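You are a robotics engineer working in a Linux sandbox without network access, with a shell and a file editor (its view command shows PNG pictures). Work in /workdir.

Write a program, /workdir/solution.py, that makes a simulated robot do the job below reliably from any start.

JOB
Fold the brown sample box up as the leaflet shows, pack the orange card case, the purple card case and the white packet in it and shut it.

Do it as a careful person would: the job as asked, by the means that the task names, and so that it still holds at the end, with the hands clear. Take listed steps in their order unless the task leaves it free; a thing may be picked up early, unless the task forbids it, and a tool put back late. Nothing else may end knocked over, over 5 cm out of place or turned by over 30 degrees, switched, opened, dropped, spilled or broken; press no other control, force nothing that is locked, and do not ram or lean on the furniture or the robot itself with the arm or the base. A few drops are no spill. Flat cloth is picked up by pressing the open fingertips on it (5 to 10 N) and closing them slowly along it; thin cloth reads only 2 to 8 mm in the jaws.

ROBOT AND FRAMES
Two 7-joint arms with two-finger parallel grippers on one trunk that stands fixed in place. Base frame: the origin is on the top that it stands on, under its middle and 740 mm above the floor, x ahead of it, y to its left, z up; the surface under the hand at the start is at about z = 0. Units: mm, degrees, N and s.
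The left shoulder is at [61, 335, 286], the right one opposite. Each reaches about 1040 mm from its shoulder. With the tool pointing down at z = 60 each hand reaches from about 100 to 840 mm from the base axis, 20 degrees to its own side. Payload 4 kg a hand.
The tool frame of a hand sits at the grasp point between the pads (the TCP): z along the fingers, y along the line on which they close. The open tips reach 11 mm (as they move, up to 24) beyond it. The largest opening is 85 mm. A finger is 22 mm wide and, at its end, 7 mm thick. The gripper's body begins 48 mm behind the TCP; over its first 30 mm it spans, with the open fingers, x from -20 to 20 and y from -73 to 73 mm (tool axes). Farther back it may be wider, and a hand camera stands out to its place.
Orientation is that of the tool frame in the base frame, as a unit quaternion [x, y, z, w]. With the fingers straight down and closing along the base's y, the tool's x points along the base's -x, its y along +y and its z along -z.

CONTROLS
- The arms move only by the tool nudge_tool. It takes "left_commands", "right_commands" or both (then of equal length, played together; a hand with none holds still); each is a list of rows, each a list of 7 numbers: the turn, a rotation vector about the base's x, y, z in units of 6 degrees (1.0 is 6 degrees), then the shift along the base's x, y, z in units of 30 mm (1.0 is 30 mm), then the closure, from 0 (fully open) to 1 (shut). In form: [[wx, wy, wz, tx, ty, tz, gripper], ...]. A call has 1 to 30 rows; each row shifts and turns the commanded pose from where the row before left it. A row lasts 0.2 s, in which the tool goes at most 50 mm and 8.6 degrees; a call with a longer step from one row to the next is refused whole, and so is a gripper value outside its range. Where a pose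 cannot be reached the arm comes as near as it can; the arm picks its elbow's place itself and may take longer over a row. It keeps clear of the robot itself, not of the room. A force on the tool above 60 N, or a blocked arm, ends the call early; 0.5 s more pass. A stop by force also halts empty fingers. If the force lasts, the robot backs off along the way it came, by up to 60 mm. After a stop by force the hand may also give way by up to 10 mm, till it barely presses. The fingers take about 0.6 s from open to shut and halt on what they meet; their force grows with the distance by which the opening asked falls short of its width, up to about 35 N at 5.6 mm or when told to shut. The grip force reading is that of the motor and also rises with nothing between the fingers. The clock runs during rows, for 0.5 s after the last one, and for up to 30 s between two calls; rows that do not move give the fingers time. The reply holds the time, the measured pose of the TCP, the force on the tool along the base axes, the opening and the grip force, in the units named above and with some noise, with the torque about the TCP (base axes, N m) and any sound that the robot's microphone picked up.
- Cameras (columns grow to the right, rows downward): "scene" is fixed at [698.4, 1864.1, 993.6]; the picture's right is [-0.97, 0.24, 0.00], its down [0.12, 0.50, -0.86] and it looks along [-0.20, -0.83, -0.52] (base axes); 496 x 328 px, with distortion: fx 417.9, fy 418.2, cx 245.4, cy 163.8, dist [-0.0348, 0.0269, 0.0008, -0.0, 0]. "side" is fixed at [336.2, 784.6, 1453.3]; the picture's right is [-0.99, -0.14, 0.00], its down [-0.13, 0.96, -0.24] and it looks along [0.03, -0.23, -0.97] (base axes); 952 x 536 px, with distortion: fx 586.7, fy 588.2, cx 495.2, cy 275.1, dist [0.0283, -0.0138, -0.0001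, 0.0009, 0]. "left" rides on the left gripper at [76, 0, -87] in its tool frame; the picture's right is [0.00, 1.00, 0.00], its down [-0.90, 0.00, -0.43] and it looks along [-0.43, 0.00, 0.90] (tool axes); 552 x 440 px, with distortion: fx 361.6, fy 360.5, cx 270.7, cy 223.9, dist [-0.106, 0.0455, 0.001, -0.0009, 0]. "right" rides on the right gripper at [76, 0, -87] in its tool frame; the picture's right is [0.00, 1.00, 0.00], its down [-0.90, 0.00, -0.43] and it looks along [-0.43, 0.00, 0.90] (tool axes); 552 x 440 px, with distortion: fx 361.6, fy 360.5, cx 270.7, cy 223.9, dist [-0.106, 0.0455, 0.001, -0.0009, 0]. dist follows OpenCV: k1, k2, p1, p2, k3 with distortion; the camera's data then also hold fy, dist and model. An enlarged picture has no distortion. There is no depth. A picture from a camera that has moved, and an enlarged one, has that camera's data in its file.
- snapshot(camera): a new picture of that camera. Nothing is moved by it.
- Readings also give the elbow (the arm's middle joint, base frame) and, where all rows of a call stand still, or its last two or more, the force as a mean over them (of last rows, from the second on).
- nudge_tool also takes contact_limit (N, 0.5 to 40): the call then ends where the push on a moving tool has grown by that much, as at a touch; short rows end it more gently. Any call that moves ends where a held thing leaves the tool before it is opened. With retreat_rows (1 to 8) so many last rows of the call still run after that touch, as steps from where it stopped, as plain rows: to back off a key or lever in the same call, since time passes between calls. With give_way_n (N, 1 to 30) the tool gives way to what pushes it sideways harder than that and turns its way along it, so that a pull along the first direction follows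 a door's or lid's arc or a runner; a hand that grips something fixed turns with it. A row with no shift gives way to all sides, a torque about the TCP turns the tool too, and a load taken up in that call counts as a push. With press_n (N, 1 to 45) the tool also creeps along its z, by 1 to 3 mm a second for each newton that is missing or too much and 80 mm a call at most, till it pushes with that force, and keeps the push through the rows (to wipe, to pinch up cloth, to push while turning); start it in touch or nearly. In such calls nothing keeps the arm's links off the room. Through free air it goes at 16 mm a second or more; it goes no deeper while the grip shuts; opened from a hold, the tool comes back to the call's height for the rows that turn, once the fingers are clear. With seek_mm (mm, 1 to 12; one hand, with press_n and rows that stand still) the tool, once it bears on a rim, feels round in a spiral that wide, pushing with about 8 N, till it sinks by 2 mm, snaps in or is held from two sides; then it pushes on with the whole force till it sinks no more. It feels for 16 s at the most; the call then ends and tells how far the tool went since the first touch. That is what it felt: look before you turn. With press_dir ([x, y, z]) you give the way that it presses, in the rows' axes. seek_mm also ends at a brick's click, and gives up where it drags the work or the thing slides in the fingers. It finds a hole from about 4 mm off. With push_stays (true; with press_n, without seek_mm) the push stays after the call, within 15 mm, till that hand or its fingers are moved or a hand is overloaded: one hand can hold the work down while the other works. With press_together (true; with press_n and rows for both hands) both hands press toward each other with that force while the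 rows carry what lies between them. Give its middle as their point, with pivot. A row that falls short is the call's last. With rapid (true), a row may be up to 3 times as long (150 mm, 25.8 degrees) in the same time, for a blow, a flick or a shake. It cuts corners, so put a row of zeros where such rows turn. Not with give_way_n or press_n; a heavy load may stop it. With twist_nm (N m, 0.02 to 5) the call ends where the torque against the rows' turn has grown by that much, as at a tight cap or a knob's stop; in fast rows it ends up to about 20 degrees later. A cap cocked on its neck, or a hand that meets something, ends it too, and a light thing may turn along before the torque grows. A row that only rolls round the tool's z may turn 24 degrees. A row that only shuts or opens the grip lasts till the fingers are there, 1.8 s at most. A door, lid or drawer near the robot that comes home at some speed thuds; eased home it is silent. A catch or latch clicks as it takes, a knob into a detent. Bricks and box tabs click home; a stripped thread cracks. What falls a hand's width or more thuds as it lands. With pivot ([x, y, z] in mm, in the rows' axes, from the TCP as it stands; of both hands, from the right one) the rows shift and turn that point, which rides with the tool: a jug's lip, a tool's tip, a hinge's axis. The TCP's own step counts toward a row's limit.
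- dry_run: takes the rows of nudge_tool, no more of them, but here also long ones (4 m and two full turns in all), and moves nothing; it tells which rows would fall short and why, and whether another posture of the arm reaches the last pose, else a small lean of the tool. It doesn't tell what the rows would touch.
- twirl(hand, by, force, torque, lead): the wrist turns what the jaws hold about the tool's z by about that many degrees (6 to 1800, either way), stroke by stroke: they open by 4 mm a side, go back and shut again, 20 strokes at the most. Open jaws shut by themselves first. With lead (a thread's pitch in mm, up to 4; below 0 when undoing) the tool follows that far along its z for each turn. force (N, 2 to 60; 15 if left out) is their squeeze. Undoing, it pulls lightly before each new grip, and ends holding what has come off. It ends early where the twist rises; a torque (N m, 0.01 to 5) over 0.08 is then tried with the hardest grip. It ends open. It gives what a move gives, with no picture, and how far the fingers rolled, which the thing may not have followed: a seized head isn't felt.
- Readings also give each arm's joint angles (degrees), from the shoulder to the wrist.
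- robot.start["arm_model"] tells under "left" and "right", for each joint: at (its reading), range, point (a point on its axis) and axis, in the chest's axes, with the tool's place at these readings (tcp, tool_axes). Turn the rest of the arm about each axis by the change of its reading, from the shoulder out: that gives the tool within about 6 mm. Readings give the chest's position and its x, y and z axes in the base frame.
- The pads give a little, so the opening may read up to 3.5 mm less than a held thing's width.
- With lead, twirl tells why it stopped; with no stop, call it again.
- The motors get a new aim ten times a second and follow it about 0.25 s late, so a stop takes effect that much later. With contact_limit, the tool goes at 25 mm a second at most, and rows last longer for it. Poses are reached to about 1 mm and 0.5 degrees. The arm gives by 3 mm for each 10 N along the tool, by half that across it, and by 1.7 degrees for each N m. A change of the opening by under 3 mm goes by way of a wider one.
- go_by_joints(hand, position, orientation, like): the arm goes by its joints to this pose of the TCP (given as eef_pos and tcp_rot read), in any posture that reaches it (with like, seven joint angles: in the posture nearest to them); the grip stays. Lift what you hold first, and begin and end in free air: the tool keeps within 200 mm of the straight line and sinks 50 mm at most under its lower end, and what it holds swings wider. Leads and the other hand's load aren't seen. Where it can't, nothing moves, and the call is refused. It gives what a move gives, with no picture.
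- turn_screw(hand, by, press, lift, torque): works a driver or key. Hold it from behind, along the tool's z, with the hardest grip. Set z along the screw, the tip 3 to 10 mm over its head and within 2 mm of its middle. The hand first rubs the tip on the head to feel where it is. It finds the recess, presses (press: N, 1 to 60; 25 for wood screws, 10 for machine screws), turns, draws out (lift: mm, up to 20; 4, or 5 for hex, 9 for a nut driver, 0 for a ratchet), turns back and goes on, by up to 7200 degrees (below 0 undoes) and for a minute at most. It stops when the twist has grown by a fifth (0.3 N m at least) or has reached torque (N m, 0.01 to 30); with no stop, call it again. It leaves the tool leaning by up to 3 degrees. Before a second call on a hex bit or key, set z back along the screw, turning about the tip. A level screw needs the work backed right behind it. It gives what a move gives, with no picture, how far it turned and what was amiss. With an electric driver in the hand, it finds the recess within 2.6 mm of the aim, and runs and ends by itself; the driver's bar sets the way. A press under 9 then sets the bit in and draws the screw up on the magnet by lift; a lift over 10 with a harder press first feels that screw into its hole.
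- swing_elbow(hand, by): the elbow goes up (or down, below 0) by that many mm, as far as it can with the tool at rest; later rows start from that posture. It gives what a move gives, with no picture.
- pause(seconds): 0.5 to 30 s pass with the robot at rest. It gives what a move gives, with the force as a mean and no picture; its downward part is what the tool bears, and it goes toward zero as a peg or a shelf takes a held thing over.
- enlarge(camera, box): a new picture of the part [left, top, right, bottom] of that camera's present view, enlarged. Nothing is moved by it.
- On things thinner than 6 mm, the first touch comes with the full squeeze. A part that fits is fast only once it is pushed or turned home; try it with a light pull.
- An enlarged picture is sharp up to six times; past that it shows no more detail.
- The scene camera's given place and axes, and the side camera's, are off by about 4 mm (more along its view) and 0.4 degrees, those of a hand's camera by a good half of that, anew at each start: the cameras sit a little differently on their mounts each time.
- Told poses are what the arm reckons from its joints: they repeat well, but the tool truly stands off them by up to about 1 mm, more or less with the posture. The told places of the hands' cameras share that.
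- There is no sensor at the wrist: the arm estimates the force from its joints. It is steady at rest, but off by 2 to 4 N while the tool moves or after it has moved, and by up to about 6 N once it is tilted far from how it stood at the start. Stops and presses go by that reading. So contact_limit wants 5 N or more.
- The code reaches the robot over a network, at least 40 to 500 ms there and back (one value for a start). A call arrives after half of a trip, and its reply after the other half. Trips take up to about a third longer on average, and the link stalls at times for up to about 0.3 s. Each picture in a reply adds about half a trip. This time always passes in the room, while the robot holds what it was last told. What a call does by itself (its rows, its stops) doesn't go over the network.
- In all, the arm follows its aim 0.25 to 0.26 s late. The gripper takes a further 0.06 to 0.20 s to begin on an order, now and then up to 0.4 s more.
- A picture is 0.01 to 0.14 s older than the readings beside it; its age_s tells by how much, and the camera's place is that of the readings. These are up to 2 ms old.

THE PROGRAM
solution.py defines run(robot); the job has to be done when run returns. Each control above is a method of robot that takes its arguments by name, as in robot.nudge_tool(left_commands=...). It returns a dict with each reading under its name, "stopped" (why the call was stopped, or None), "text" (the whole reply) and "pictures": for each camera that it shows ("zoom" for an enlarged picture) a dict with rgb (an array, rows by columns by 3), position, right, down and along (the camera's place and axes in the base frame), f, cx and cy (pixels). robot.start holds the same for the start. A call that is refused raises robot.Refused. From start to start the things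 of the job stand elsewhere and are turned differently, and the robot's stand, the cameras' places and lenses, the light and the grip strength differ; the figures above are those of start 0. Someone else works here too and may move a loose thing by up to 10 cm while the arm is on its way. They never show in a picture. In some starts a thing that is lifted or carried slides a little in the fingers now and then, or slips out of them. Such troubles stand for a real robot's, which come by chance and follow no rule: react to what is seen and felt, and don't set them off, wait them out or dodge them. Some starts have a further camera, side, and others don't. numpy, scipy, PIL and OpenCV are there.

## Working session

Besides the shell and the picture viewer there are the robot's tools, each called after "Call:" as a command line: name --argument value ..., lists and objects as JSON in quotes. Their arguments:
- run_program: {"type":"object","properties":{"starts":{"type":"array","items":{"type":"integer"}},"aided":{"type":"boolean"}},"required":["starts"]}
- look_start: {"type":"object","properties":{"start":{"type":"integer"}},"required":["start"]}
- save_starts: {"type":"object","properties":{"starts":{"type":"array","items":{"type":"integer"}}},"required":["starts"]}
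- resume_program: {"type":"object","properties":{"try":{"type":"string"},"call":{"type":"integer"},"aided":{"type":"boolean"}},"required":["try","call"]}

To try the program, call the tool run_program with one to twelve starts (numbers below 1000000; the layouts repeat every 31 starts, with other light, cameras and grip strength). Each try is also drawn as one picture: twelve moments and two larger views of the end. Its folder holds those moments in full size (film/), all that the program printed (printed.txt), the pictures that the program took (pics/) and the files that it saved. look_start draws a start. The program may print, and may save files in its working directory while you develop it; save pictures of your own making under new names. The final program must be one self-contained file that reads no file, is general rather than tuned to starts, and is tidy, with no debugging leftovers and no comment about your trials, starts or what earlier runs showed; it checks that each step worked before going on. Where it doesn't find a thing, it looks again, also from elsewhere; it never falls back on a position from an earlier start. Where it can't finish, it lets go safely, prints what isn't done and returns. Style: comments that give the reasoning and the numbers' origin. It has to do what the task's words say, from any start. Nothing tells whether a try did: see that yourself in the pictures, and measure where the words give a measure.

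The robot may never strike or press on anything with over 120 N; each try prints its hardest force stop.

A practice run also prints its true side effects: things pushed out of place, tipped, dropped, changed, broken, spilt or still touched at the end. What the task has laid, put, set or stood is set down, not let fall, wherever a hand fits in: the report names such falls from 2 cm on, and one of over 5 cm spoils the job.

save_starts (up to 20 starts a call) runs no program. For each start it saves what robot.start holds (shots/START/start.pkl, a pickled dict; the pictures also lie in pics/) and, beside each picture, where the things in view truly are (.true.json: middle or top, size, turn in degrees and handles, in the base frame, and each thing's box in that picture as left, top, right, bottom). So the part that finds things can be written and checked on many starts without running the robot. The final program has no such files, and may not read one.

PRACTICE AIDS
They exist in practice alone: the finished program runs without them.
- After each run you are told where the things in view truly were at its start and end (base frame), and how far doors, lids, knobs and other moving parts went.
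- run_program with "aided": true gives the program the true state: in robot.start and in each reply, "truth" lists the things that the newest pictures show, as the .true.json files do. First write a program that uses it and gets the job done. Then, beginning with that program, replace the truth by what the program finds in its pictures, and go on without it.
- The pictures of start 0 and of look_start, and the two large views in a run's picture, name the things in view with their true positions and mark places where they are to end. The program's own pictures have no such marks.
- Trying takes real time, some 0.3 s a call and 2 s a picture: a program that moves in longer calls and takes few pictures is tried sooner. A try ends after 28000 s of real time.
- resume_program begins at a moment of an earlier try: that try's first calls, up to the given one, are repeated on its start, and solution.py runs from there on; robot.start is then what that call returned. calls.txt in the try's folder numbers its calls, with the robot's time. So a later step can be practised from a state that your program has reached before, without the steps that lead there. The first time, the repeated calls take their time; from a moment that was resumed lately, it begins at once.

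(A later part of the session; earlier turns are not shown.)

```bash
cd /workdir; cat src/e_plan.py src/f_strokes.py
```

```text
# ---------------------------------------------------------------- sharing a fold between the hands

HOVER = 75.0                     # height of the fingertips before and after a stroke
AMPLE = 35.0                     # more clearance than this counts for nothing


class Stroke:
    """One fold, in the box's frame: `ways` are the paths that the working hand may take,
    `holds` the points where the other one may pin the box, `stages` the folds on the way."""

    def __init__(self, name, ways, holds, stages, press=36.0):
        self.name, self.ways, self.stages, self.press = name, ways, stages, press
        self.holds = np.array(holds, float)
        self.keys = [key_poses(way) for way in ways]


def key_poses(way):
    """A few poses that stand for a path when its clearance is reckoned."""
    keys = [way[0]]
    for pose in way:
        if min(np.linalg.norm(pose.tcp - key.tcp) + 150 * np.abs(pose.axes - key.axes).max() for key in keys) > 28:
            keys.append(pose)
    return keys


def pressing_pose(point, axes):
    """The shut fingers touching a level face at this point."""
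    return Pose.of_tip(point + tip_extent(axes, Z) * Z, axes)


LEANS = [np.zeros(3)] + [size * level(side) for size in (14, 28, 40) for side in range(0, 360, 45)]


def holding_choices(hand, stroke, box, room):
    """Every way for this hand to pin the box: poses, balls, freedom and awkwardness."""
    points = box.point(stroke.holds)
    facing = bearing(points.mean(0) - SHOULDER[hand])
    rolls, leans = (np.array(v) for v in zip(*[(roll, lean) for roll in range(-120, 121, 30) for lean in LEANS]))
    axes = np.tile(downward(facing + rolls, leans @ turn(facing * Z).T), (len(points), 1, 1))
    tips = np.repeat(points, len(rolls), axis=0)
    awkward = np.tile(0.2 * np.linalg.norm(leans, axis=1) + 0.02 * np.abs(rolls), len(points))
    balls, freedom = arm_shape(hand, tips + 4 * Z - tip_reach(0) * axes[:, :, 2], axes)
    keep = freedom > 0
    tips, axes, balls, freedom, awkward = (v[keep] for v in (tips, axes, balls, freedom, awkward))
    if len(tips):
        freedom = np.minimum(freedom, room.gaps(balls))
        pinned = box.lid_down() if stroke.holds[0, 1] > HALF_Y else box
        card = np.vstack([pinned.folded(stage).cloud() for stage in stroke.stages])
        card = card[card[:, 2] > points[0, 2] + 6]
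        if len(card):
            freedom = np.minimum(freedom, gaps(balls[:, :FINGER_BALLS + 7], as_balls(card)) + 15)
    return tips, axes, balls, freedom, awkward


class Share:
    """Which hand works along which path, and where the other one presses."""

    def __init__(self, score, worker=None, way=None, hold=None):
        self.score, self.worker, self.way, self.hold = score, worker, way, hold


def share(stroke, box, room, held=None, enough=math.inf):
    """The roomiest way to do a stroke, or the first one that scores `enough`.
    `held` is (hand, pose) of a hold that may be kept."""
    best = Share(0.0)
    for worker in HANDS:
        holder = OTHER[worker]
        paths = []
        for way, keys in zip(stroke.ways, stroke.keys):
            balls, slack = shape_of(worker, [key.placed(box) for key in keys])
            if slack.min() > 0:
                camera = wrap(bearing(box.axes @ keys[0].axes[:, 0]) - bearing(box.point(keys[0].tcp) - SHOULDER[worker]))
                paths.append((min(AMPLE, slack.min(), room.gaps(balls).min()), 0.02 * abs(camera), way, balls))
        paths = [path for path in paths if path[0] - path[1] > best.score]
        if not paths:
            continue
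        tips, axes, holding, freedom, awkward = holding_choices(holder, stroke, box, room)
        if held and held[0] == holder and len(tips):
            # A hold that stays keeps the box where it was measured.
            apart = np.linalg.norm(tips - held[1].tip, axis=1) + 100 * np.abs(axes - held[1].axes).max(axis=(1, 2))
            awkward = np.where(apart == apart.min(), awkward - 8 * (apart < 25), awkward)
        for free, cost, way, balls in sorted(paths, key=lambda path: path[1] - path[0]):
            hope = np.minimum(freedom, free) - awkward - cost
            order = np.argsort(-hope)
            for first in range(0, len(order), 40):
                batch = order[first:first + 40]
                if hope[batch[0]] <= best.score:
                    break
                apart = gaps(holding[batch], balls[:, :-4]) + 10
                scores = np.minimum(hope[batch], apart - awkward[batch] - cost)
                if scores.max() > best.score:
                    i = batch[scores.argmax()]
                    best = Share(scores.max(), worker, way, pressing_pose(tips[i], axes[i]))
                    if best.score >= enough:
                        return best
    return best



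# ---------------------------------------------------------------- the folding strokes (box frame)

def facing_pose(point, facing, axes, push=NO_PUSH):
    """The shut fingers, touching this point with the rim that looks along `facing`."""
    facing = unit(facing - axes[:, 2] * (axes[:, 2] @ facing))
    return Pose.of_tip(point - tip_extent(axes, facing) * facing, axes, push=push)


def linked(corners):
    """A path through (pose, mm per row) pairs."""
    way = [corners[0][0]]
    for pose, step in corners[1:]:
        way += between(way[-1], pose, step)
    return way


def lifting_way(hinge, away, length, torque, push, rest, axes, handed):
    """Raises a panel that lies flat. No finger gets under it, so one corner of the fingertips
    pushes on the cut edge and lifts it a few mm by friction while the tool rolls. That leaves the
    other corner below the edge; a small twist hands the edge over to that corner's flank, from
    which it cannot slip off. `torque` (N mm) is what the crease takes, `handed` is 1 or -1."""
    width = 2 * tip_extent(axes, np.cross(Z, away))
    overlap = 5.5
    roll, twist = np.degrees(np.arcsin(overlap / width)), np.degrees(np.arcsin(1.8 / width))
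    handover = np.degrees(np.arcsin((overlap + 0.045 * length) / length))

    def at(angle, force, rolled, twisted, below):
        radial, square = cos(angle) * away + sin(angle) * Z, cos(angle) * Z - sin(angle) * away
        tool = turn(handed * rolled * roll * away) @ turn(handed * twisted * twist * Z) @ axes
        corner = hinge + length * radial + CARD / 2 * (Z - square) + (tip_extent(tool, Z) - below) * Z
        bending = torque / length * np.interp(angle, (0, 15, 22, 45), (0, 1, 1, 0.65))
        return facing_pose(corner, -away, tool, bending * square - force * radial)

    if length * sin(rest) > 12:
        # The edge stands high enough for the flank to meet it at once.
        touch = at(min(rest, 90), 0, 0, 0, 9)
        beside = touch.shifted((12 + length / 15) * away)
        way = linked([(beside.lifted_to(max(HOVER, beside.tip[2] + 30)), 0), (beside, 25), (touch, 8)])
        return way + [at(angle, push * np.interp(angle, (18, 60), (1, 0)), 0, 0, 9) for angle in np.arange(90, rest, -6)[::-1]]

    beside = at(0, 0, 0, 1, 0.6).shifted(7 * away)
    way = linked([(beside.lifted_to(HOVER), 0), (beside.lifted_to(12), 32), (beside, 5), (beside, 5), (at(0, push, 0, 1, 0.6), 4)])
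    way += [way[-1]] + [at(handover * t, push, t, 1, overlap * t) for t in (0.25, 0.5, 0.75, 1)]
    way += [at(handover, push, 1, twisted, overlap) for twisted in (1, 0.3, -0.3, -1)]
    for angle in np.linspace(handover, 90, 13 + int(length / 20))[1:]:
        fading = np.interp(angle, (25, 65), (1, 0))
        way.append(at(angle, push * np.interp(angle, (18, 60), (1, 0)), fading, -fading, np.interp(angle, (42, 90), (overlap, overlap + 1.5))))
    return way


def overfolding_way(hinge, away, radius, end, force, axes):
    """Presses a standing panel on inward to `end` degrees, then lets it come back."""
    def at(angle, push):
        outward = sin(angle) * away - cos(angle) * Z
        face = hinge + CARD / 2 * (Z + outward) + radius * (cos(angle) * away + sin(angle) * Z)
        return facing_pose(face, -away, axes, -push * outward)

    way = [at(angle, force) for angle in np.linspace(98, end, round((end - 90) / 8))]
    way += [way[-1]] * 2 + [at(angle, 0) for angle in np.arange(end - 20, 60, -20)]
    return way + between(way[-1], way[-1].shifted(6 * away).lifted_to(HOVER), 30)


def square_tools(away):
    """Upright tools that meet an edge with a flat face of the fingers, for either way of rolling."""
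    return [(downward(bearing(away) + quarter), handed) for quarter in (0, 90, 180, 270) for handed in (1, -1)]


def flap_ways(hinge, away, length, torque, push, rest, end):
    return [lifting_way(hinge, away, length, torque, push, rest, axes, handed)
            + overfolding_way(hinge, away, length - 7, end, 0.75 * torque / (length - 7), axes)
            for axes, handed in square_tools(away)]


def side_stroke(side, folds):
    """A crease springs back to 0.63 * (furthest angle - 15 degrees), so the side goes to 142
    and rests at 77. Further in, its ears would be bent outward on the flat walls."""
    s = SIDES[side]
    ways = flap_ways(np.array([s * HALF_X, 0, 0]), s * X, WALL, 220, 12, folds[side + " side"], 165)
    holds = [(s * x, y, CARD) for x in (-55, -20, 15) for y in (-25, 0, 25)]
    return Stroke(side + " side", ways, holds, [{side + " side": angle} for angle in (90, 137)])


def ear_stroke(side, end, folds):
    """The fingers sweep round the ear's crease, which leans with the side, to 160 degrees."""
    s, e = SIDES[side], {"front": -1, "back": 1}[end]
    name = f"{side} {end} ear"
    lean = folds[side + " side"]
    height = 16.0

    def way(axes):
        def at(angle):
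            box = Box(0, 0, 0, {side + " side": lean, name: angle})
            low, top = box.on_panel(name, [(s * 125, e * (EAR_Y + 34)), (s * 164.7, e * (EAR_Y + 34))], 0)
            low = low + (top - low) * np.clip((height - low[2]) / (top[2] - low[2]), 0, 1)
            outward = unit(-box.placing(name)[0][:, 2] * (1, 1, 0))
            touched = max(low, top, key=lambda point: point @ outward)
            return facing_pose(touched * (1, 1, 0) + height * Z, -outward, axes)

        first = min(folds[name], 30)
        beside = at(first).shifted(s * 14 * X)
        path = linked([(beside.lifted_to(HOVER), 0), (beside, 25), (beside, 8), (at(first), 8)])
        path += [at(angle) for angle in np.arange(160, first, -10)[::-1]] + [at(160)] * 2 + [at(angle) for angle in (135, 110, 85, 65)]
        return path + between(path[-1], path[-1].lifted_to(HOVER), 30)

    holds = [(s * x, -e * y, CARD) for x in (-70, -35, 0) for y in (-25, 0, 25)]
    holds += [(x, y, CARD) for x in (-60, 0, 60) for y in (95, 160)]
    return Stroke(name, [way(downward(camera)) for camera in range(0, 360, 45)], holds, [{name: 90}], press=18)


def on_inner_wall(x, wall, roll, radius):
    """A point of the inner wall's outer face, `radius` from its crease, and the outward normal
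    there, when the front wall stands at `wall` and the two upper creases share `roll` degrees."""
    box = Box(0, 0, 0, {"front wall": wall, "wall top": roll / 2, "inner wall": roll / 2})
    return box.on_panel("inner wall", (x, FRONT_CREASE - TOP - radius), 0), -box.placing("inner wall")[0][:, 2]


def curling_way(x, axes):
    """Pushes the upright panel on. The sides stop the front wall, so the upper creases fold.
    Past the level the push opens the front wall again, and the path follows it."""
    way = []
    for wall, roll, radius in np.vstack([np.linspace((83, 28, 35), (98, 34, 34), 3),
                                         np.linspace((98, 42, 34), (96, 84, 33), 6),
                                         np.linspace((95, 94, 23), (80, 160, 29), 9)]):
        face, outward = on_inner_wall(x, wall, roll, radius)
        way.append(facing_pose(face + yielding(axes, -9 * outward), Y if wall + roll <= 180 else -Y, axes))
    back = [way[-1]] * 2 + way[-3:-11:-2]
    return way + back + between(back[-1], back[-1].shifted(-30 * Y).lifted_to(HOVER + 25), 20)


def front_wall_stroke(folds):
    """Front wall, wall top and inner wall go up as one panel, by the edge between the tabs."""
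    ways = [lifting_way(np.array([x, -HALF_Y, 0]), -Y, WALL + TOP + INNER, 400, 13, folds["front wall"], axes, handed) + curling_way(x, axes)
            for x in (-25, 0, 25) for axes, handed in square_tools(-Y) if abs(axes[1, 1]) > 0.5]
    holds = [(x, y, CARD) for x in (-70, -35, 0, 35, 70) for y in (15, 35)]
    return Stroke("front wall", ways, holds, [{"front wall": 90}])


def pinching_way(x, rest, roll, camera):
    """Open jaws roll the inner wall down: the outer pad backs the front wall, the inner one
    presses the inner wall round. Open fingers fold when pushed on their tips or backs, so the
    tool leans out at first. Shutting the jaws takes the tabs into their slots."""
    def at(wall, roll, lean, slack):
        axes = downward(camera, -lean * Y)
        across = turn(lean * X) @ Y
        inner, outward = on_inner_wall(x, wall, roll, 30)
        inner = inner + slack * outward
        # The outer pad's rim meets the front wall where the line of the jaws does.
        normal = np.array([0, sin(wall), cos(wall)])
        gap = (inner - (x, -HALF_Y, CARD / 2)) @ normal + CARD / 2
        gap = np.clip(gap / (across @ normal) + slack / 2, 0, FULL_GAP)
        return Pose.of_tip(inner - gap / 2 * across, axes, gap)

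    first = at(88, roll, 28, 12)
    start = first.shifted(-WALL * cos(rest) * Y + 8 * Z)
    way = linked([(start.lifted_to(HOVER + 20), 0), (start, 20), (first, 7)])
    way += [at(88, angle, np.interp(angle, (110, 170), (28, 0)), np.interp(angle, (roll, roll + 25), (6, -2))) for angle in np.arange(roll, 176, 7)]
    shut = at(90, 180, 0, 0).opened(0)
    return way + [shut] * 4 + [shut.opened(30)] * 2 + between(shut.opened(30), shut.opened(30).lifted_to(HOVER), 30)


def roll_stroke(folds):
    roll = folds["wall top"] + folds["inner wall"]
    ways = [pinching_way(x, folds["front wall"], roll, camera) for x in (-25, 0, 25) for camera in (0, 180)]
    holds = [(x, y, CARD) for x in (-70, -35, 0, 35, 70) for y in (15, 35)]
    return Stroke("inner wall", ways, holds, [{"front wall": 90}])


def back_wall_stroke(folds):
    length = WALL + LID + FLAP
    ways = []
    for x in (-40, 0, 40):
        for axes, handed in square_tools(Y):
            way = lifting_way(np.array([x, HALF_Y, 0]), Y, length, 400, 9, folds["back wall"], axes, handed)
            back = [way[-1].shifted(-k * Y) for k in (8, 16, 22, 22)]
            way += back + way[-1:-13:-2]
            over = Pose.of_tip(np.array([x, 150, 215.0]), axes)
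            flat = Pose.of_tip(np.array([x, 150, 0.0]), axes)
            way += linked([(way[-1], 0), (way[-1].shifted(15 * Y).lifted_to(215), 30), (over, 40), (flat.shifted(130 * Z), 35),
                           (flat.shifted(10 * Z), 18), (flat, 5), (flat, 5), (flat.shifted(HOVER * Z), 15)])[1:]
            ways.append(way)
    holds = [(x, y, CARD) for x in (-70, -35, 0, 35, 70) for y in (-25, 0)]
    return Stroke("back wall", ways, holds, [{"back wall": 90}], press=28)


def wing_stroke(side, folds):
    s = SIDES[side]
    ways = flap_ways(np.array([s * LID_X, 197, 0]), s * X, FLAP, 200, 13, folds[side + " lid wing"], 170)
    holds = [(s * x, y, CARD) for x in (-55, -20, 15) for y in (170, 195, 220)]
    return Stroke(side + " lid wing", ways, holds, [{side + " lid wing": 90}])


FLAP_END=[176]
def flap_stroke(folds):
    ways = flap_ways(np.array([0, FLAP_CREASE, 0]), Y, FLAP, 330, 17, folds["lid flap"], FLAP_END[0])
    holds = [(x, y, CARD) for x in (-15, 0, 15) for y in (132, 150)]
    return Stroke("lid flap", ways, holds, [{"lid flap": 90}], press=44)


def behind_lid(wall, lid, camera):
    """The fingers pushing the lid on: with their flank on its end while it leans back over them,
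    then with their rim on its outer face, ever nearer to the crease to leave the flap free."""
    box = Box(0, 0, 0, {"back wall": wall, "lid": lid})
    radius = np.interp(lid, (15, 45), (LID - 12, 75))
    end, spot = box.on_panel("lid", [(0, FLAP_CREASE + 1), (0, LID_CREASE + radius)], 0)
    axes = downward(camera, np.interp(lid, (15, 45), (0, 20)) * Y)
    return facing_pose(end - 13 * Z if wall + lid < 90 else spot, -Y, axes, 220 / radius * box.placing("lid")[0][:, 2])


def raising_way(folds, camera):
    wall, lid = folds["back wall"], folds["lid"]
    touch = behind_lid(wall, lid, camera).pushing(NO_PUSH)
    beside = touch.shifted(18 * Y)
    way = linked([(beside.lifted_to(HOVER + 45), 0), (beside, 25), (touch, 6)])
    return way + [behind_lid(angle, np.interp(angle, (wall, wall + 12), (lid, 15)), camera) for angle in np.linspace(wall, 90, 16)[1:]]


def closing_stroke(folds):
    ways = [raising_way(folds, camera) + [behind_lid(90, angle, camera) for angle in np.arange(20, 46, 5)] for camera in (0, 90, 180, 270)]
    holds = [(x, -69, WALL + CARD) for x in (-30, 0, 30)]
    return Stroke("lid", ways, holds, [{"back wall": 90, "lid": angle} for angle in (25, 45)], press=22)


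def before_flap(lid, flap, radius, axes, force):
    """The fingers' rim on the flap's outer face, pushing along the lid."""
    box = Box(0, 0, 0, {"back wall": 90, "lid": lid, "lid flap": flap})
    return facing_pose(box.on_panel("lid flap", (0, FLAP_CREASE + radius), 0), Y, axes, -force * box.placing("lid")[0][:, 1])


# The leaflet's steps: the stroke, and the folds that it is expected to leave.
STEPS = (
    [(functools.partial(side_stroke, side), {side + " side": 88}) for side in SIDES]
    + [(functools.partial(ear_stroke, side, "front"), {side + " front ear": 85}) for side in SIDES]
    + [(front_wall_stroke, {"front wall": 55, "wall top": 35, "inner wall": 35}),
       (roll_stroke, dict.fromkeys(("front wall", "wall top", "inner wall", "left side", "right side", "left front ear", "right front ear"), 90))]
    + [(functools.partial(ear_stroke, side, "back"), {side + " back ear": 85}) for side in SIDES]
    + [(back_wall_stroke, {"back wall": 0})]
    + [(functools.partial(wing_stroke, side), {side + " lid wing": 95}) for side in SIDES]
    + [(flap_stroke, {"lid flap": 100}), (closing_stroke, {"back wall": 90, "lid": 90})])
```

```bash
cd /workdir; cat src/f_tmove.py src/g_work.py
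```

```text
# ---------------------------------------------------------------- where to put things

ROOMY = 12.0                     # a stroke with this score leaves enough margin for the arms' sway
BLANK = Box(0, 0, 0).cloud()     # the flat blank: the fingers work all round it
BLANK_MIDDLE = np.array([0.0, 60.0, 0.0])


def tipped_tools(leans):
    """Tools that close along a frame's x and lean in the plane of their pads."""
    return [(downward(camera, lean * Y), 0.3 * abs(lean)) for camera in (90, -90) for lean in leans]


def best_grip(hand, grips, frames, room, gap):
    """Of grips (pose in a thing's frame, awkwardness), the roomiest for a thing that takes all
    these frames in turn. Returns its score and the grip."""
    tcp = np.array([[frame.point(grip.tcp) for frame in frames] for grip, _ in grips])
    axes = np.array([[frame.axes @ grip.axes for frame in frames] for grip, _ in grips])
    balls, slack = arm_shape(hand, tcp, axes, gap)
    slack = slack.reshape(len(grips), -1).min(axis=1)
    if slack.max() < 0:
        return slack.max(), None
    free = np.minimum(np.minimum(slack, AMPLE), room.gaps(balls).reshape(len(grips), -1).min(axis=1))
    scores = np.where(free > 0, free - np.array([awkward for _, awkward in grips]) * np.minimum(free / AMPLE + 0.1, 1), free)
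    return scores.max(), grips[scores.argmax()][0]


def wall_grips(box):
    """The pads on a standing side, low enough to hold it and with the knuckles above it."""
    return [(Pose.of_tip(np.array([s * HALF_X, y, 16.0]), axes), awkward + 0.03 * abs(y))
            for side, s in SIDES.items() if box.folds[side + " side"] > 40
            for y in (-30, 0, 30) for axes, awkward in tipped_tools((0, -18, 18, -32, 32))]


def item_grips(item):
    return [(Pose.of_tip((5 + tip_extent(axes, Z)) * Z, axes, item.size[0]), awkward)
            for axes, awkward in tipped_tools((0, -15, 15, -30, 30))]


def sliding(box, target, bow, count):
    """The box's places on its way to the target; its middle swings aside by the vector `bow`."""
    start, end = box.point(BLANK_MIDDLE), target.point(BLANK_MIDDLE)
    places = []
    for t in np.linspace(0, 1, count + 1):
        yaw = box.yaw + wrap(target.yaw - box.yaw) * t
        middle = start + (end - start) * t + bow * sin(180 * t)
        places.append(box.at(*(middle - turn(yaw * Z) @ BLANK_MIDDLE)[:2], yaw))
    return places


def slide_plan(box, target, room):
    """How to slide the box there by a side: (hand, grip, bow), or None."""
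    grips = wall_grips(box)
    for bow in [0 * X] + [size * level(side) for size in (40, 90) for side in range(0, 360, 45)] if grips else []:
        places = sliding(box, target, bow, 8)
        clear = np.array([room.floor_gaps(place.cloud()).min() for place in places])
        inside = -outside(np.array([place.point(BLANK_MIDDLE) for place in places]), room.table)
        if np.all(clear >= np.minimum(clear[0] - 3, 20) + (clear[0] < 0) * np.linspace(0, -clear[0], 9)) and inside.min() > min(inside[0] - 1, 100):
            score, grip, hand = max(((*best_grip(hand, grips, places, room, 40), hand) for hand in HANDS), key=lambda plan: plan[0])
            return (hand, grip, bow) if score > 3 else None
    return None


def distance_to(points, frames):
    """How far points are from the flat blank in any of these frames."""
    return gaps(as_balls(points * (1, 1, 0))[:, None], as_balls(np.vstack([frame.point(BLANK) for frame in frames])))


def in_the_way(item, frames, margin):
    return distance_to(item.balls()[:, :3], frames).min() < margin + 10


def work_place(box, upcoming, room, items):
    """Where the most of the upcoming (stroke, folds) can be done one after the other.
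    Returns the box there and the plan to slide it, or None."""
    chance = np.random.default_rng(1)
    floor = np.vstack([Box(0, 0, 0).outline(name) for name in ("floor", "lid")])
    places = []
    for x, y, yaw in chance.uniform((120, -480, -125), (700, 480, 125), (25000, 3)):
        place = box.at(x, y, wrap(box.yaw + yaw))
        if outside(place.point(floor), room.table).max() < -12 and outside(place.point(BLANK), room.table).max() < 12:
            if room.floor_gaps(place.point(BLANK)).min() > 25:
                cost = np.linalg.norm(place.origin - box.origin) / 60 + abs(yaw) / 20 + 2 * sum(in_the_way(item, [place], 45) for item in items)
                places.append((cost, place))
        if len(places) == 500:
            break
    best, found = 0.0, None
    for cost, place in sorted(places, key=lambda entry: entry[0]):
        def worth(count, least):
            return 100 * count + min(least, 2 * ROOMY) - cost if least >= ROOMY else min(count, 1) * least

        count, least, plan = 0, AMPLE, None
        for stroke, folds in upcoming:
            if worth(len(upcoming), least) <= best:
                break
            score = share(stroke, place.folded(folds), room, enough=2 * ROOMY).score
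            if score < ROOMY and (count or score <= best):
                break
            plan = plan or slide_plan(box, place, room)
            if plan is None:
                break
            count, least = count + 1, min(least, score)
            if worth(count, least) > best:
                best, found = worth(count, least), (place, plan)
    return found


def parking_place(item, hand, room, frames, others):
    """A free spot to which this hand can take an item, clear of the blank in all the frames.
    Returns a score, the item there and the grip."""
    spots = grid(np.arange(-100, 900, 35), np.arange(-900, 901, 35)).reshape(-1, 3)
    reach = np.linalg.norm((spots - SHOULDER[hand])[:, :2], axis=1)
    spots = spots[(outside(spots, room.table) < -75) & (room.floor_gaps(spots) > 100) & (reach > 300) & (reach < 690)]
    if not len(spots):
        return -1, None, None
    free = distance_to(spots, frames) - 105
    for other in others:
        free = np.minimum(free, np.linalg.norm(spots - other.origin, axis=1) - 125)
    spots = spots[free > 0]
    for spot in spots[np.argsort(np.linalg.norm(spots - item.origin, axis=1))][:60]:
        swing = bearing(spot - SHOULDER[hand]) - bearing(item.origin - SHOULDER[hand])
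        for twist in (0, -45, 45):
            parked = Item(item.name, *spot[:2], item.yaw + swing + twist)
            score, grip = best_grip(hand, item_grips(item), [item, parked], room, FULL_GAP)
            if score > ROOMY / 2:
                return score - np.linalg.norm(spot - item.origin) / 30 + 100, parked, grip
    return -1, None, None

# ---------------------------------------------------------------- doing the folds

class Job:
    def __init__(self, robot):
        self.hands = Hands(robot)
        self.room = Room()
        self.box = None
        self.items = {}
        self.held = None         # (hand, pose of touch) while a hand pins the box

    def cloud(self):
        box = self.box.lid_down() if self.held and self.box.local(self.held[1].tip)[1] > HALF_Y else self.box
        return np.vstack([as_balls(box.cloud())] + [item.balls() for item in self.items.values()])

    def travel(self, hand, goal, then=(), load=None):
        way = self.hands.route(hand, goal, self.room, self.cloud(), then, load=load)
        if way is None:
            self.make_way(OTHER[hand], hand, goal, then)
            way = self.hands.route(hand, goal, self.room, self.cloud(), then, load=load)
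        if way is None:
            raise Trouble(f"no clear way for the {hand} hand")
        stop = self.hands.traverse(hand, way, self.room)
        if stop:
            raise Trouble(f"the {hand} hand was stopped on its way: {stop}")

    def make_way(self, hand, mover, goal, then):
        """Takes this hand to the nearest place from which the other one can get to its goal."""
        if self.held and self.held[0] == hand:
            self.let_go()
        now = to_polar(hand, self.hands.aim[hand])
        places = np.array([(radius, side, height, roll, 0, 0) for radius in (330, 430, 530) for side in range(-120, 121, 15)
                           for height in (150, 280) for roll in (-60, 0, 60)], float)
        tcp, axes = from_polar(hand, places)
        balls, slack = arm_shape(hand, tcp, axes)
        wanted = np.vstack([self.hands.shape(mover), *shape_of(mover, [goal, *then])[0]])
        apart = gaps(balls[:, :-4], wanted)
        free = np.min([slack, self.room.gaps(balls), apart - 40, gaps(balls[:, :FINGER_BALLS + 7], self.cloud())], axis=0) > 25
        cost = np.array([polar_rows(now, place) for place in places]) - np.minimum(apart, 200) / 30
        for i in sorted(np.flatnonzero(free), key=lambda i: cost[i])[:12]:
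            if self.hands.route(mover, goal, self.room, self.cloud(), then, balls[i]):
                way = self.hands.route(hand, Pose(tcp[i], axes[i], self.hands.aim[hand].gap), self.room, self.cloud())
                if way and not self.hands.traverse(hand, way, self.room):
                    return
        raise Trouble(f"no place to take the {hand} hand out of the way")

    def above(self, touch):
        """Where a hand waits before it pins the box. A lid that stands off the table comes down on an arc."""
        if self.box.local(touch.tip)[1] > HALF_Y and self.box.folds["back wall"] > 6:
            return touch.shifted(self.box.axes @ (0, -12, HOVER + 10))
        return touch.lifted_to(HOVER)

    def hold(self, hand, touch, force):
        """Pins the box to the table with the shut fingers, and sets the force right by its reading."""
        hands = self.hands
        kept = (self.held and self.held[0] == hand and np.linalg.norm(self.held[1].tcp - touch.tcp) < 8
                and np.linalg.norm(turn_vector(self.held[1].axes @ touch.axes.T)) < 12)
        if kept:
            touch = self.held[1]
            stop = hands.go(hand, touch.pushing(-force * Z), 5)
        else:
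            self.let_go()
            self.travel(hand, self.above(touch), [touch])
            self.held = hand, touch
            stop = hands.follow(hand, linked([(hands.aim[hand], 0), (touch.shifted(6 * Z), 25), (touch.pushing(-force * Z), 6)])[1:])
        excess = hands.force(hand) - force * Z
        if not stop and np.linalg.norm(excess) > 6:
            stop = hands.go(hand, touch.pushing(np.clip(0.8 * excess, -12, 12) - force * Z), 5)
        if stop:
            raise Trouble(f"the {hand} hand could not pin the box: {stop}")

    def let_go(self):
        if self.held:
            hand, touch = self.held
            self.held = None
            self.hands.follow(hand, linked([(self.hands.aim[hand], 0), (touch.shifted(4 * Z), 6), (self.above(touch), 25)])[1:])

    def perform(self, stroke):
        plan = share(stroke, self.box, self.room, self.held)
        if plan.worker is None:
            raise Trouble(f"no room to fold the {stroke.name}")
        self.plan = plan
        way = [pose.placed(self.box) for pose in plan.way]
        self.hold(OTHER[plan.worker], plan.hold, stroke.press)
        self.travel(plan.worker, way[0])
        if not self.held:
            self.hold(OTHER[plan.worker], plan.hold, stroke.press)
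        return self.hands.follow(plan.worker, way[1:])


    def carry(self, item, hand, grip, target, opening):
        """Picks an item up and sets it down as `target`; the jaws open by `opening` there."""
        self.let_go()
        hands = self.hands
        take, give = grip.placed(item), grip.placed(target)
        wide = take.opened(min(FULL_GAP, item.size[0] + 24))
        self.travel(hand, wide.lifted_to(45), [wide, give])
        hands.follow(hand, linked([(hands.aim[hand], 0), (wide.lifted_to(20), 25), (wide, 10), (wide, 10)])[1:] + [take.opened(0)] * 4)
        del self.items[item.name]
        load = as_balls((item.balls()[:, :3] - take.tcp) @ take.axes, 10)
        hands.go(hand, take.opened(0).shifted(22 * Z), 10)
        self.travel(hand, give.opened(0).shifted((22 if target.origin[2] == 0 else 60) * Z), [give], load)
        hands.follow(hand, linked([(hands.aim[hand], 0), (give.opened(0).shifted(6 * Z), 20), (give.opened(0), 3)])[1:])
        free = give.opened(item.size[0] + opening)
        hands.follow(hand, [free] * 3 + between(free, free.lifted_to(HOVER), 20))
        self.items[item.name] = target

    def clear_away(self, item, frames):
        others = [other for other in self.items.values() if other is not item]
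        (score, parked, grip), hand = max(((parking_place(item, hand, self.room, frames, others), hand) for hand in HANDS), key=lambda plan: plan[0][0])
        if parked is None:
            raise Trouble(f"no free spot for the {item.name}")
        self.carry(item, hand, grip, parked, 16)

    def move_box(self, upcoming):
        """Slides the box by a side to where the hands have room for the upcoming strokes."""
        found = work_place(self.box, upcoming, self.room, list(self.items.values()))
        if found is None:
            raise Trouble(f"no place on the table has room to fold the {upcoming[0][0].name}")
        self.slide(found[0], *found[1])

    def slide(self, target, hand, grip, bow):
        count = math.ceil(max(np.linalg.norm(target.origin - self.box.origin) / 14, abs(wrap(target.yaw - self.box.yaw)) / 3))
        places = sliding(self.box, target, bow, count)
        for item in list(self.items.values()):
            if in_the_way(item, places[::3], 10) or in_the_way(item, [target], 45):
                self.clear_away(item, places[::3] + [target])
        self.let_go()
        way = [grip.placed(place) for place in places]
        wide = way[0].opened(56).shifted(8 * np.sign(grip.tcp[0]) * self.box.axes[:, 0])
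        self.travel(hand, wide.lifted_to(HOVER), way)
        self.hands.follow(hand, between(wide.lifted_to(HOVER), wide, 20) + between(wide, way[0].opened(0), 1.5) + [way[0]] * 2)
        self.hands.follow(hand, way + [way[-1]])
        wide = way[-1].opened(56).shifted(8 * np.sign(grip.tcp[0]) * target.axes[:, 0])
        self.hands.follow(hand, between(way[-1], wide, 2) + between(wide, wide.lifted_to(HOVER), 20))
        self.box = target
```

```bash
cd /workdir; cat dev/dev.py; for f in e15 e20 e22 e25 e32; do echo "#### $f"; cat dev/$f.py; done
```

```text
# ---- development only
import builtins, os, pickle, time
def print(*a):
    with open('log.txt','a') as f: builtins.print(*a,file=f)
SH={'left side':'LS','right side':'RS','left front ear':'LFE','right front ear':'RFE','left back ear':'LBE','right back ear':'RBE','front wall':'FW','wall top':'WT','inner wall':'IW','back wall':'BW','lid':'LID','left lid wing':'LW','right lid wing':'RW','lid flap':'FL'}
LAST={}; NCALL=[0]; JOB=[None]
_call=Hands.call
def call(self,name,**k):
    save_state(); NCALL[0]+=1
    before={h:(self.reply[h+'_joint angles'],self.aim[h].tcp,self.aim[h].axes) for h in HANDS}
    r=_call(self,name,**k)
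    if name=='nudge_tool':
        with open('rows.pkl','ab') as f: pickle.dump((k,before,{h:r[h+'_joint angles'] for h in HANDS},r['stopped']),f)
    if 'left_elbow' in r:
        with open('elbows.txt','a') as f:
            for h in HANDS: builtins.print(h,*r[h+'_eef_pos'],*r[h+'_tcp_rot'],*r[h+'_elbow'],*r[h+'_joint angles'],file=f)
    for l in r['text'].splitlines():
        if name!='swing_elbow' and any(w in l for w in('sound','heard','click','thud','short','stopped','leant','out of reach')): print('   TEXT',NCALL[0],l[:200])
    return r
Hands.call=call
def save_state():
    j=JOB[0]
    if j is None: return
    os.makedirs('state',exist_ok=True)
    def plain(o):
        if isinstance(o,(Pose,Frame,Room)) or type(o).__name__ in('Item','Share'): return {'__c':type(o).__name__,**{k:plain(v) for k,v in o.__dict__.items()}}
        if isinstance(o,dict): return {k:plain(v) for k,v in o.items()}
        if isinstance(o,(list,tuple)): return type(o)(plain(v) for v in o)
        return o
    d={k:plain(v) for k,v in j.__dict__.items() if k not in('hands','eyes')}
    pickle.dump((NCALL[0],plain(j.hands.aim),{**d,"__lead":j.hands.lead}),open('state/%d.pkl'%NCALL[0],'wb'))
def begin(robot):
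    j=Job(robot); JOB[0]=j
    if RESUME:
        def back(o):
            if isinstance(o,dict) and '__c' in o:
                x=object.__new__(globals()[o['__c']]); x.__dict__.update({k:back(v) for k,v in o.items() if k!='__c'}); return x
            if isinstance(o,dict): return {k:back(v) for k,v in o.items()}
            if isinstance(o,(list,tuple)): return type(o)(back(v) for v in o)
            return o
        NCALL[0],aim,d=pickle.loads(RESUME); j.hands.aim=back(aim); j.hands.lead=d.pop("__lead",j.hands.lead); j.__dict__.update(back(d))
    return j
def truth(j,cam=None):
    r=j.hands.call('snapshot',camera=cam) if cam else j.hands.reply
    return {t['name']:t for t in r.get('truth',[])}
def true_box(j,cam=None,old=None):
    T=truth(j,cam); b=T.get('brown sample box')
    if not b: return old
    folds=dict(old.folds) if old else {}
    folds.update({k:T['brown sample box '+k]['now'] for k in SH if 'brown sample box '+k in T})
    B=Box(*b['centre'][:2],b['yaw'],folds); A=[[0,0]];P=[b['centre'][:2]]
    PIV={'left side':(-121.5,0),'right side':(121.5,0),'front wall':(0,-71.5),'back wall':(0,71.5)}
    for k,q in PIV.items():
        if 'brown sample box '+k in T: A.append(q); P.append(T['brown sample box '+k]['pivot'][:2])
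    if len(A)>2 and b['tilt']<3:
        A=np.array(A,float);P=np.array(P,float);a=A-A.mean(0);p=P-P.mean(0)
        yaw=math.degrees(math.atan2((a[:,0]*p[:,1]-a[:,1]*p[:,0]).sum(),(a*p).sum()))
        yaw=b['yaw']+np.clip(wrap(yaw-b['yaw']),-.5,.5)
        B=Box(*(P.mean(0)-turn(yaw*Z)[:2,:2]@A.mean(0)),yaw,folds)
    B.tilt=b['tilt']
    if b['tilt']>=3 and 'brown sample box back wall' in T:
        p=T['brown sample box back wall']['pivot']; B=Box(*(np.array(p[:2])-turn(b['yaw']*Z)[:2,:2]@(0,71.5)),b['yaw'],folds); B.tilt=b['tilt']
    return B
def show(j,tag,cam=None,hands=HANDS):
    B=true_box(j,cam); H=j.hands
    o=f"[{NCALL[0]}] {tag}"+(f" t={H.reply['clock']:.0f}" if cam else '')
    if B:
        o+=(f" box {B.origin[:2].round(1).tolist()} y{B.yaw:.1f}" if cam else f" d{j.box.local(B.origin)[:2].round(1).tolist()} {wrap(B.yaw-j.box.yaw):.1f}")+(f" TILT{B.tilt}" if B.tilt else '')+' '+' '.join(f'{SH[k]}={v:.0f}' for k,v in B.folds.items() if (abs(v)>=1.5 if cam else abs(v-LAST.get(k,0))>=.7))
        LAST.update(B.folds)
    F=j.box
    for h in hands:
        m=H.measured(h)
        o+=f" | {h[0]} {F.local(m.tip).round(1).tolist()} f{(H.force(h)@F.axes).round().astype(int).tolist()}"+(f" g{m.gap:.1f}" if m.gap>.5 else '')
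    print(o); save_state()
def show_plan(j):
    p=j.plan; q=to_polar(OTHER[p.worker],p.hold)
    print(f"   plan {p.score:.0f} worker {p.worker} cam {bearing(p.way[0].axes[:,0]):.0f} hold {j.box.local(p.hold.tip).round().tolist()} roll {q[3]:.0f} lean {(np.array([*q[4:],0])@j.box.axes)[:2].round().tolist()}")
def raw_start(j):
    for h in HANDS:
        a=to_polar(h,j.hands.aim[h]); b=a.copy(); b[3]=np.clip(b[3],-60,60)
        j.hands.follow(h,[Pose(p,R,0) for p,R in zip(*from_polar(h,np.linspace(a,b,16)))])
def trace(j,k,n=3,start=0,cam='side'):
    plan=share(k,j.box,j.room,j.held); j.plan=plan; show_plan(j)
    way=[p.placed(j.box) for p in plan.way]
    j.hold(OTHER[plan.worker],plan.hold,k.press); j.travel(plan.worker,way[0])
    if not j.held: j.hold(OTHER[plan.worker],plan.hold,k.press)
    show(j,'ready',cam); way=way[1:]
    if start: j.hands.follow(plan.worker,way[:start]); show(j,str(start),hands=[plan.worker])
    for i in range(start,len(way),n):
        r=j.hands.follow(plan.worker,way[i:i+n]); show(j,f"{i+n} aim {j.box.local(way[i:i+n][-1].tip).round(1).tolist()} {r or ''}",hands=[plan.worker])
def true_items(j):
    for k,t in truth(j).items():
        if k in SIZES: j.items[k]=Item(k,*t['centre'][:2],t['yaw'],3.*(t['foot_top_z'][0]>2))
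def true_start(j):
    H=j.hands; balls=np.vstack([H.shape(h) for h in HANDS]+[MAST_BALLS])
    V=[View(H.robot.start['pictures'][c],balls) for c in('scene','side') if c in H.robot.start['pictures']]
    T=find_table(V); F,q=find_leaflet(V,T); wall=max(T[:2],key=lambda e:e[:3]@F.axes[:,1])
    j.room=Room(T,[-wall[None]+(0,0,0,10),leaflet_solid(F)])
    j.box=true_box(j); true_items(j); raw_start(j)
def upcoming(j,first):
    folds=dict(j.box.folds); L=[]
    for make,after in STEPS[first:]:
        L.append((make(folds),dict(folds))); folds.update(after)
    return L
def step(j,i,cam='side'):
    k=STEPS[i][0](j.box.folds)
    r=j.perform(k); show_plan(j); show(j,f'{k.name} {r}',cam); j.box=true_box(j,None,j.box.folded(STEPS[i][1]))
def watchdog(limit):
    import threading,sys,traceback
    me=threading.get_ident()
    def bark():
        print('WATCHDOG',''.join(traceback.format_stack(sys._current_frames()[me])[-4:])); os._exit(3)
    t=threading.Timer(limit,bark); t.daemon=True; t.start()
def run(robot):
    import traceback
    watchdog(globals().get('LIMIT',900))
    try: main(robot)
    except Exception: print(traceback.format_exc()[-900:])
#### e15
def on_inner(x, wall, roll, radius):
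    top=min(roll-10,90)
    box = Box(0, 0, 0, {"front wall": wall, "wall top": top, "inner wall": roll-top})
    return box.on_panel("inner wall", (x, FRONT_CREASE - TOP - radius), 0), -box.placing("inner wall")[0][:, 2]
def curling_way(x, axes):
    half=tip_extent(axes,Y)
    way = []
    for wall, roll, radius in np.vstack([np.linspace((83, 28, 35), (98, 34, 34), 3), np.linspace((98, 42, 36), (98, 50, 42), 2)]):
        face, outward = on_inner(x, wall, roll, radius)
        way.append(facing_pose(face + yielding(axes, -9 * outward), Y, axes))
    def over(wall,roll,force):
        return Pose.of_tip(on_inner(x,wall,roll,42.5)[0]+yielding(axes,np.array(force,float)),axes)
    way+=between(way[-1],over(98,50,(0,5,-10)),4)+[over(98,50,(0,5,-10))]
    way+=[over(w,r,(0,-2,-10)) for w,r in ((94,54),(90,58),(86,62),(86,70),(86,78),(86,86),(86,94))]
    for roll in np.arange(102,191,8):
        face,outward=on_inner(x,86+4*np.clip((roll-140)/40,0,1),roll,42.5-half)
        way.append(facing_pose(face+yielding(axes,-11*outward),-Y,axes))
    way+=[way[-1]]*2
    return way+between(way[-1],way[-1].shifted(20*Y+5*Z),6)+between(way[-1].shifted(20*Y+5*Z),way[-1].shifted(20*Y).lifted_to(HOVER),20)
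def main(robot):
    j=begin(robot); j.box=true_box(j,'side',j.box)
    trace(j,front_wall_stroke(j.box.folds),2,34); show(j,'end','side')
#### e20
def on_inner(x, wall, roll, radius):
    top=min(roll-10,90)
    box = Box(0, 0, 0, {"front wall": wall, "wall top": top, "inner wall": roll-top})
    return box.on_panel("inner wall", (x, FRONT_CREASE - TOP - radius), 0), -box.placing("inner wall")[0][:, 2]
def rolling_way(x,wall,roll,camera):
    def over(wall,direction,force,lean):
        axes=downward(camera,-lean*Y)
        return Pose.of_tip(on_inner(x,wall,direction-wall,42.5)[0]+yielding(axes,np.array(force,float)),axes)
    d0=wall+roll
    first=over(wall,d0,(0,0,0),12)
    way=linked([(first.shifted(25*Z),0),(first.shifted(4*Z),12),(over(wall,d0,(0,2,-14),12),4)])
    for d in np.arange(d0+8,201,8):
        way.append(over(np.interp(d,(d0+15,150,190),(wall,76,84)),d,(0,np.interp(d,(d0,150,180),(5,2,-2)),np.interp(d,(d0,140,190,200),(-14,-10,-10,-20))),np.interp(d,(110,190),(12,-15))))
    for d in np.arange(205,271,6):
        axes=downward(camera,np.interp(d,(225,260),(15,8))*Y)
        w=np.interp(d,(200,260),(85,90))
        face,outward=on_inner(x,w,d-w,42.5-np.interp(d,(205,250),(9,7)))
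        way.append(facing_pose(face+yielding(axes,-np.interp(d,(205,230,255),(24,14,10))*outward),-Y,axes))
    way+=[way[-1].shifted(-k*Y) for k in range(2,24,2)]
    return way
def roll2(folds):
    roll = folds["wall top"] + folds["inner wall"]
    ways = [rolling_way(0, folds["front wall"], roll, camera) for camera in (90, -90)]
    holds = [(0, y, CARD) for y in (55,95,140)]
    return Stroke("inner wall", ways, holds, [{"front wall": 90}],press=48)
def trace2(j,k,n=3,start=0,cam='side',limit=35):
    plan=share(k,j.box,j.room,j.held); j.plan=plan; show_plan(j)
    way=[p.placed(j.box) for p in plan.way]
    j.hold(OTHER[plan.worker],plan.hold,k.press); j.travel(plan.worker,way[0])
    if not j.held: j.hold(OTHER[plan.worker],plan.hold,k.press)
    show(j,'ready',cam); way=way[1:]
    if start: j.hands.follow(plan.worker,way[:start]); show(j,str(start),hands=[plan.worker])
    for i in range(start,len(way),n):
        r=j.hands.follow(plan.worker,way[i:i+n]); show(j,f"{i+n} aim {j.box.local(way[i:i+n][-1].tip).round(1).tolist()} {(r or '')[:30]}",hands=[plan.worker])
        if r or np.linalg.norm(j.hands.force(plan.worker))>limit: break
def main(robot):
    j=begin(robot); H=j.hands
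    a=H.aim['left']; Yb=j.box.axes[:,1]
    H.follow('left',linked([(a,0),(a.shifted(18*Z-5*Yb),8),(a.shifted(35*Z-35*Yb),10),(a.shifted(60*Z-60*Yb),20)])[1:])
    j.box=true_box(j,'side',j.box)
    trace2(j,roll2(j.box.folds),2,12,limit=45); show(j,'end','side')
#### e22
def main(robot):
    j=begin(robot); H=j.hands; j.box=true_box(j,'side',j.box); B=j.box
    j.let_go()
    axes=downward(90)
    p=Pose.of_tip(np.array([0,-68,50.]),axes)
    H.go('left',p.lifted_to(HOVER).placed(B),20); H.go('left',p.shifted(2*Z).placed(B),10)
    for k in (2,5,8,11,14,17,20,14,8,2,-10):
        r=H.follow('left',[p.shifted(-k*Z).placed(B)]); show(j,f'down{k} {r}',hands=['left'])
    show(j,'up','side')
#### e25
def about_back(pose, angle, lean):
    hinge = np.array([0, HALF_Y, CARD / 2])
    return Pose.of_tip(hinge + turn(-angle * X) @ (pose.tip - hinge), turn(-lean * X) @ pose.axes, pose.gap)
def tipping_stroke(folds):
    ways = []
    for s in (-1, 1):
        for camera in (90, -90):
            for first in (-30, -15):
                grip = Pose.of_tip(np.array([s * HALF_X, -5, 20.0]), downward(camera, first * Y))
                wide = grip.opened(30)
                arc = [about_back(grip, a, a) for a in np.arange(0, 55, 6)]
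                ways.append([wide.lifted_to(HOVER)]+between(wide.lifted_to(HOVER), wide, 20) + between(wide, grip, 5) + [grip] * 3 + arc + arc[::-1] + [wide] * 3
                            + between(wide, wide.lifted_to(HOVER), 25))
    holds = [(x, 102, CARD) for x in (-45, 0, 45)]
    return Stroke("back wall's crease", ways, holds, [{}], press=30)
def flat(j): j.box=true_box(j,None,j.box).folded({'back wall':0,'lid':0})
def main(robot):
    j=begin(robot); H=j.hands; j.box=true_box(j,'side',j.box)
    j.box=j.box.folded({'left front ear':90,'right front ear':90,'back wall':0,'lid':0})
    trace(j,tipping_stroke(j.box.folds),3,6); j.let_go(); show(j,'free','side'); flat(j)
    for i in (9,10,11):
        k=STEPS[i][0](j.box.folds); trace(j,k,6,20); show(j,'end','side'); flat(j)
    j.let_go(); show(j,'free','side')
#### e32
def main(robot):
    j=begin(robot); H=j.hands; j.box=true_box(j,'side',j.box)
    FLAP_END[0]=106
    k=flap_stroke(j.box.folds); way=[p.placed(j.box) for p in k.ways[0]]
    k.ways=[w for w in k.ways if np.allclose(w[0].axes,j.plan.way[0].axes,atol=.02)]
    H.follow('right',[p.placed(j.box) for p in k.ways[0][1:]]); j.let_go(); show(j,'flap','side'); B=j.box=true_box(j,None,j.box)
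    k=closing_stroke(j.box.folds); trace(j,k,4,7); w=j.plan.worker; h=OTHER[w]; cam=bearing(j.plan.way[0].axes[:,0]); rest=B.folds['lid flap']
    j.held=None; a=H.aim[h]; ta=downward(180,-15*Y)
    first=before_flap(62,rest,27,ta,0); wait=first.shifted(-25*Y+15*Z)
    H.follow(h,linked([(a,0),(a.shifted(6*Z),5),(a.shifted(25*Z-40*B.axes[:,1]),25),(wait.placed(B),25)])[1:]); show(j,'holder off','side')
    H.follow(w,[behind_lid(90,a,cam).placed(B) for a in (50,55,60,62)]); show(j,'62')
    H.go(h,before_flap(64,rest+3,27,ta,1).placed(B),5); show(j,'touch','side')
    a=behind_lid(90,62,cam); back=facing_pose(np.array([0,73.,36]),-Y,downward(cam,10*Y))
    H.follow(w,[p.placed(B) for p in linked([(a,0),(a.shifted(10*Z+5*Y),5),(back.shifted(14*Y+30*Z),20),(back.shifted(14*Y),12)])[1:]]); show(j,'behind')
    H.go(w,back.pushing(-4*Y).placed(B),4); show(j,'backed','side')
    for lid,flap,r,f in ((65,70,27,3),(66,82,27,4),(67,94,27,5),(68,105,27,5),(71,104,27,5),(74,103,26,5),(77,102,24,5),(79,101,20,5)):
        H.go(h,before_flap(lid,flap,r,ta,f).placed(B),5); show(j,f'tuck {lid} {flap}')
    a=before_flap(79,101,20,ta,0); H.go(h,a.shifted(-12*Y+2*Z).placed(B),4); show(j,'released','side')
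    top=Pose.of_tip(np.array([0,-48,48.]),downward(180))
    H.follow(h,[p.placed(B) for p in linked([(a.shifted(-12*Y+2*Z),0),(a.shifted(-12*Y+40*Z),15),(top.shifted(42*Z),15),(top.shifted(20*Z),8)])[1:]]); show(j,'over')
    for p in (top.shifted(10*Z),top,top.pushing(-8*Z),top,top.shifted(5*Z),top.shifted(40*Z)):
        H.go(h,p.placed(B),5); show(j,'press')
    H.follow(w,[p.placed(B) for p in linked([(back,0),(back.shifted(14*Y),4),(back.shifted(14*Y+60*Z),20)])[1:]]); show(j,'off','side')
    H.call('pause',seconds=20); show(j,'end','side')
```

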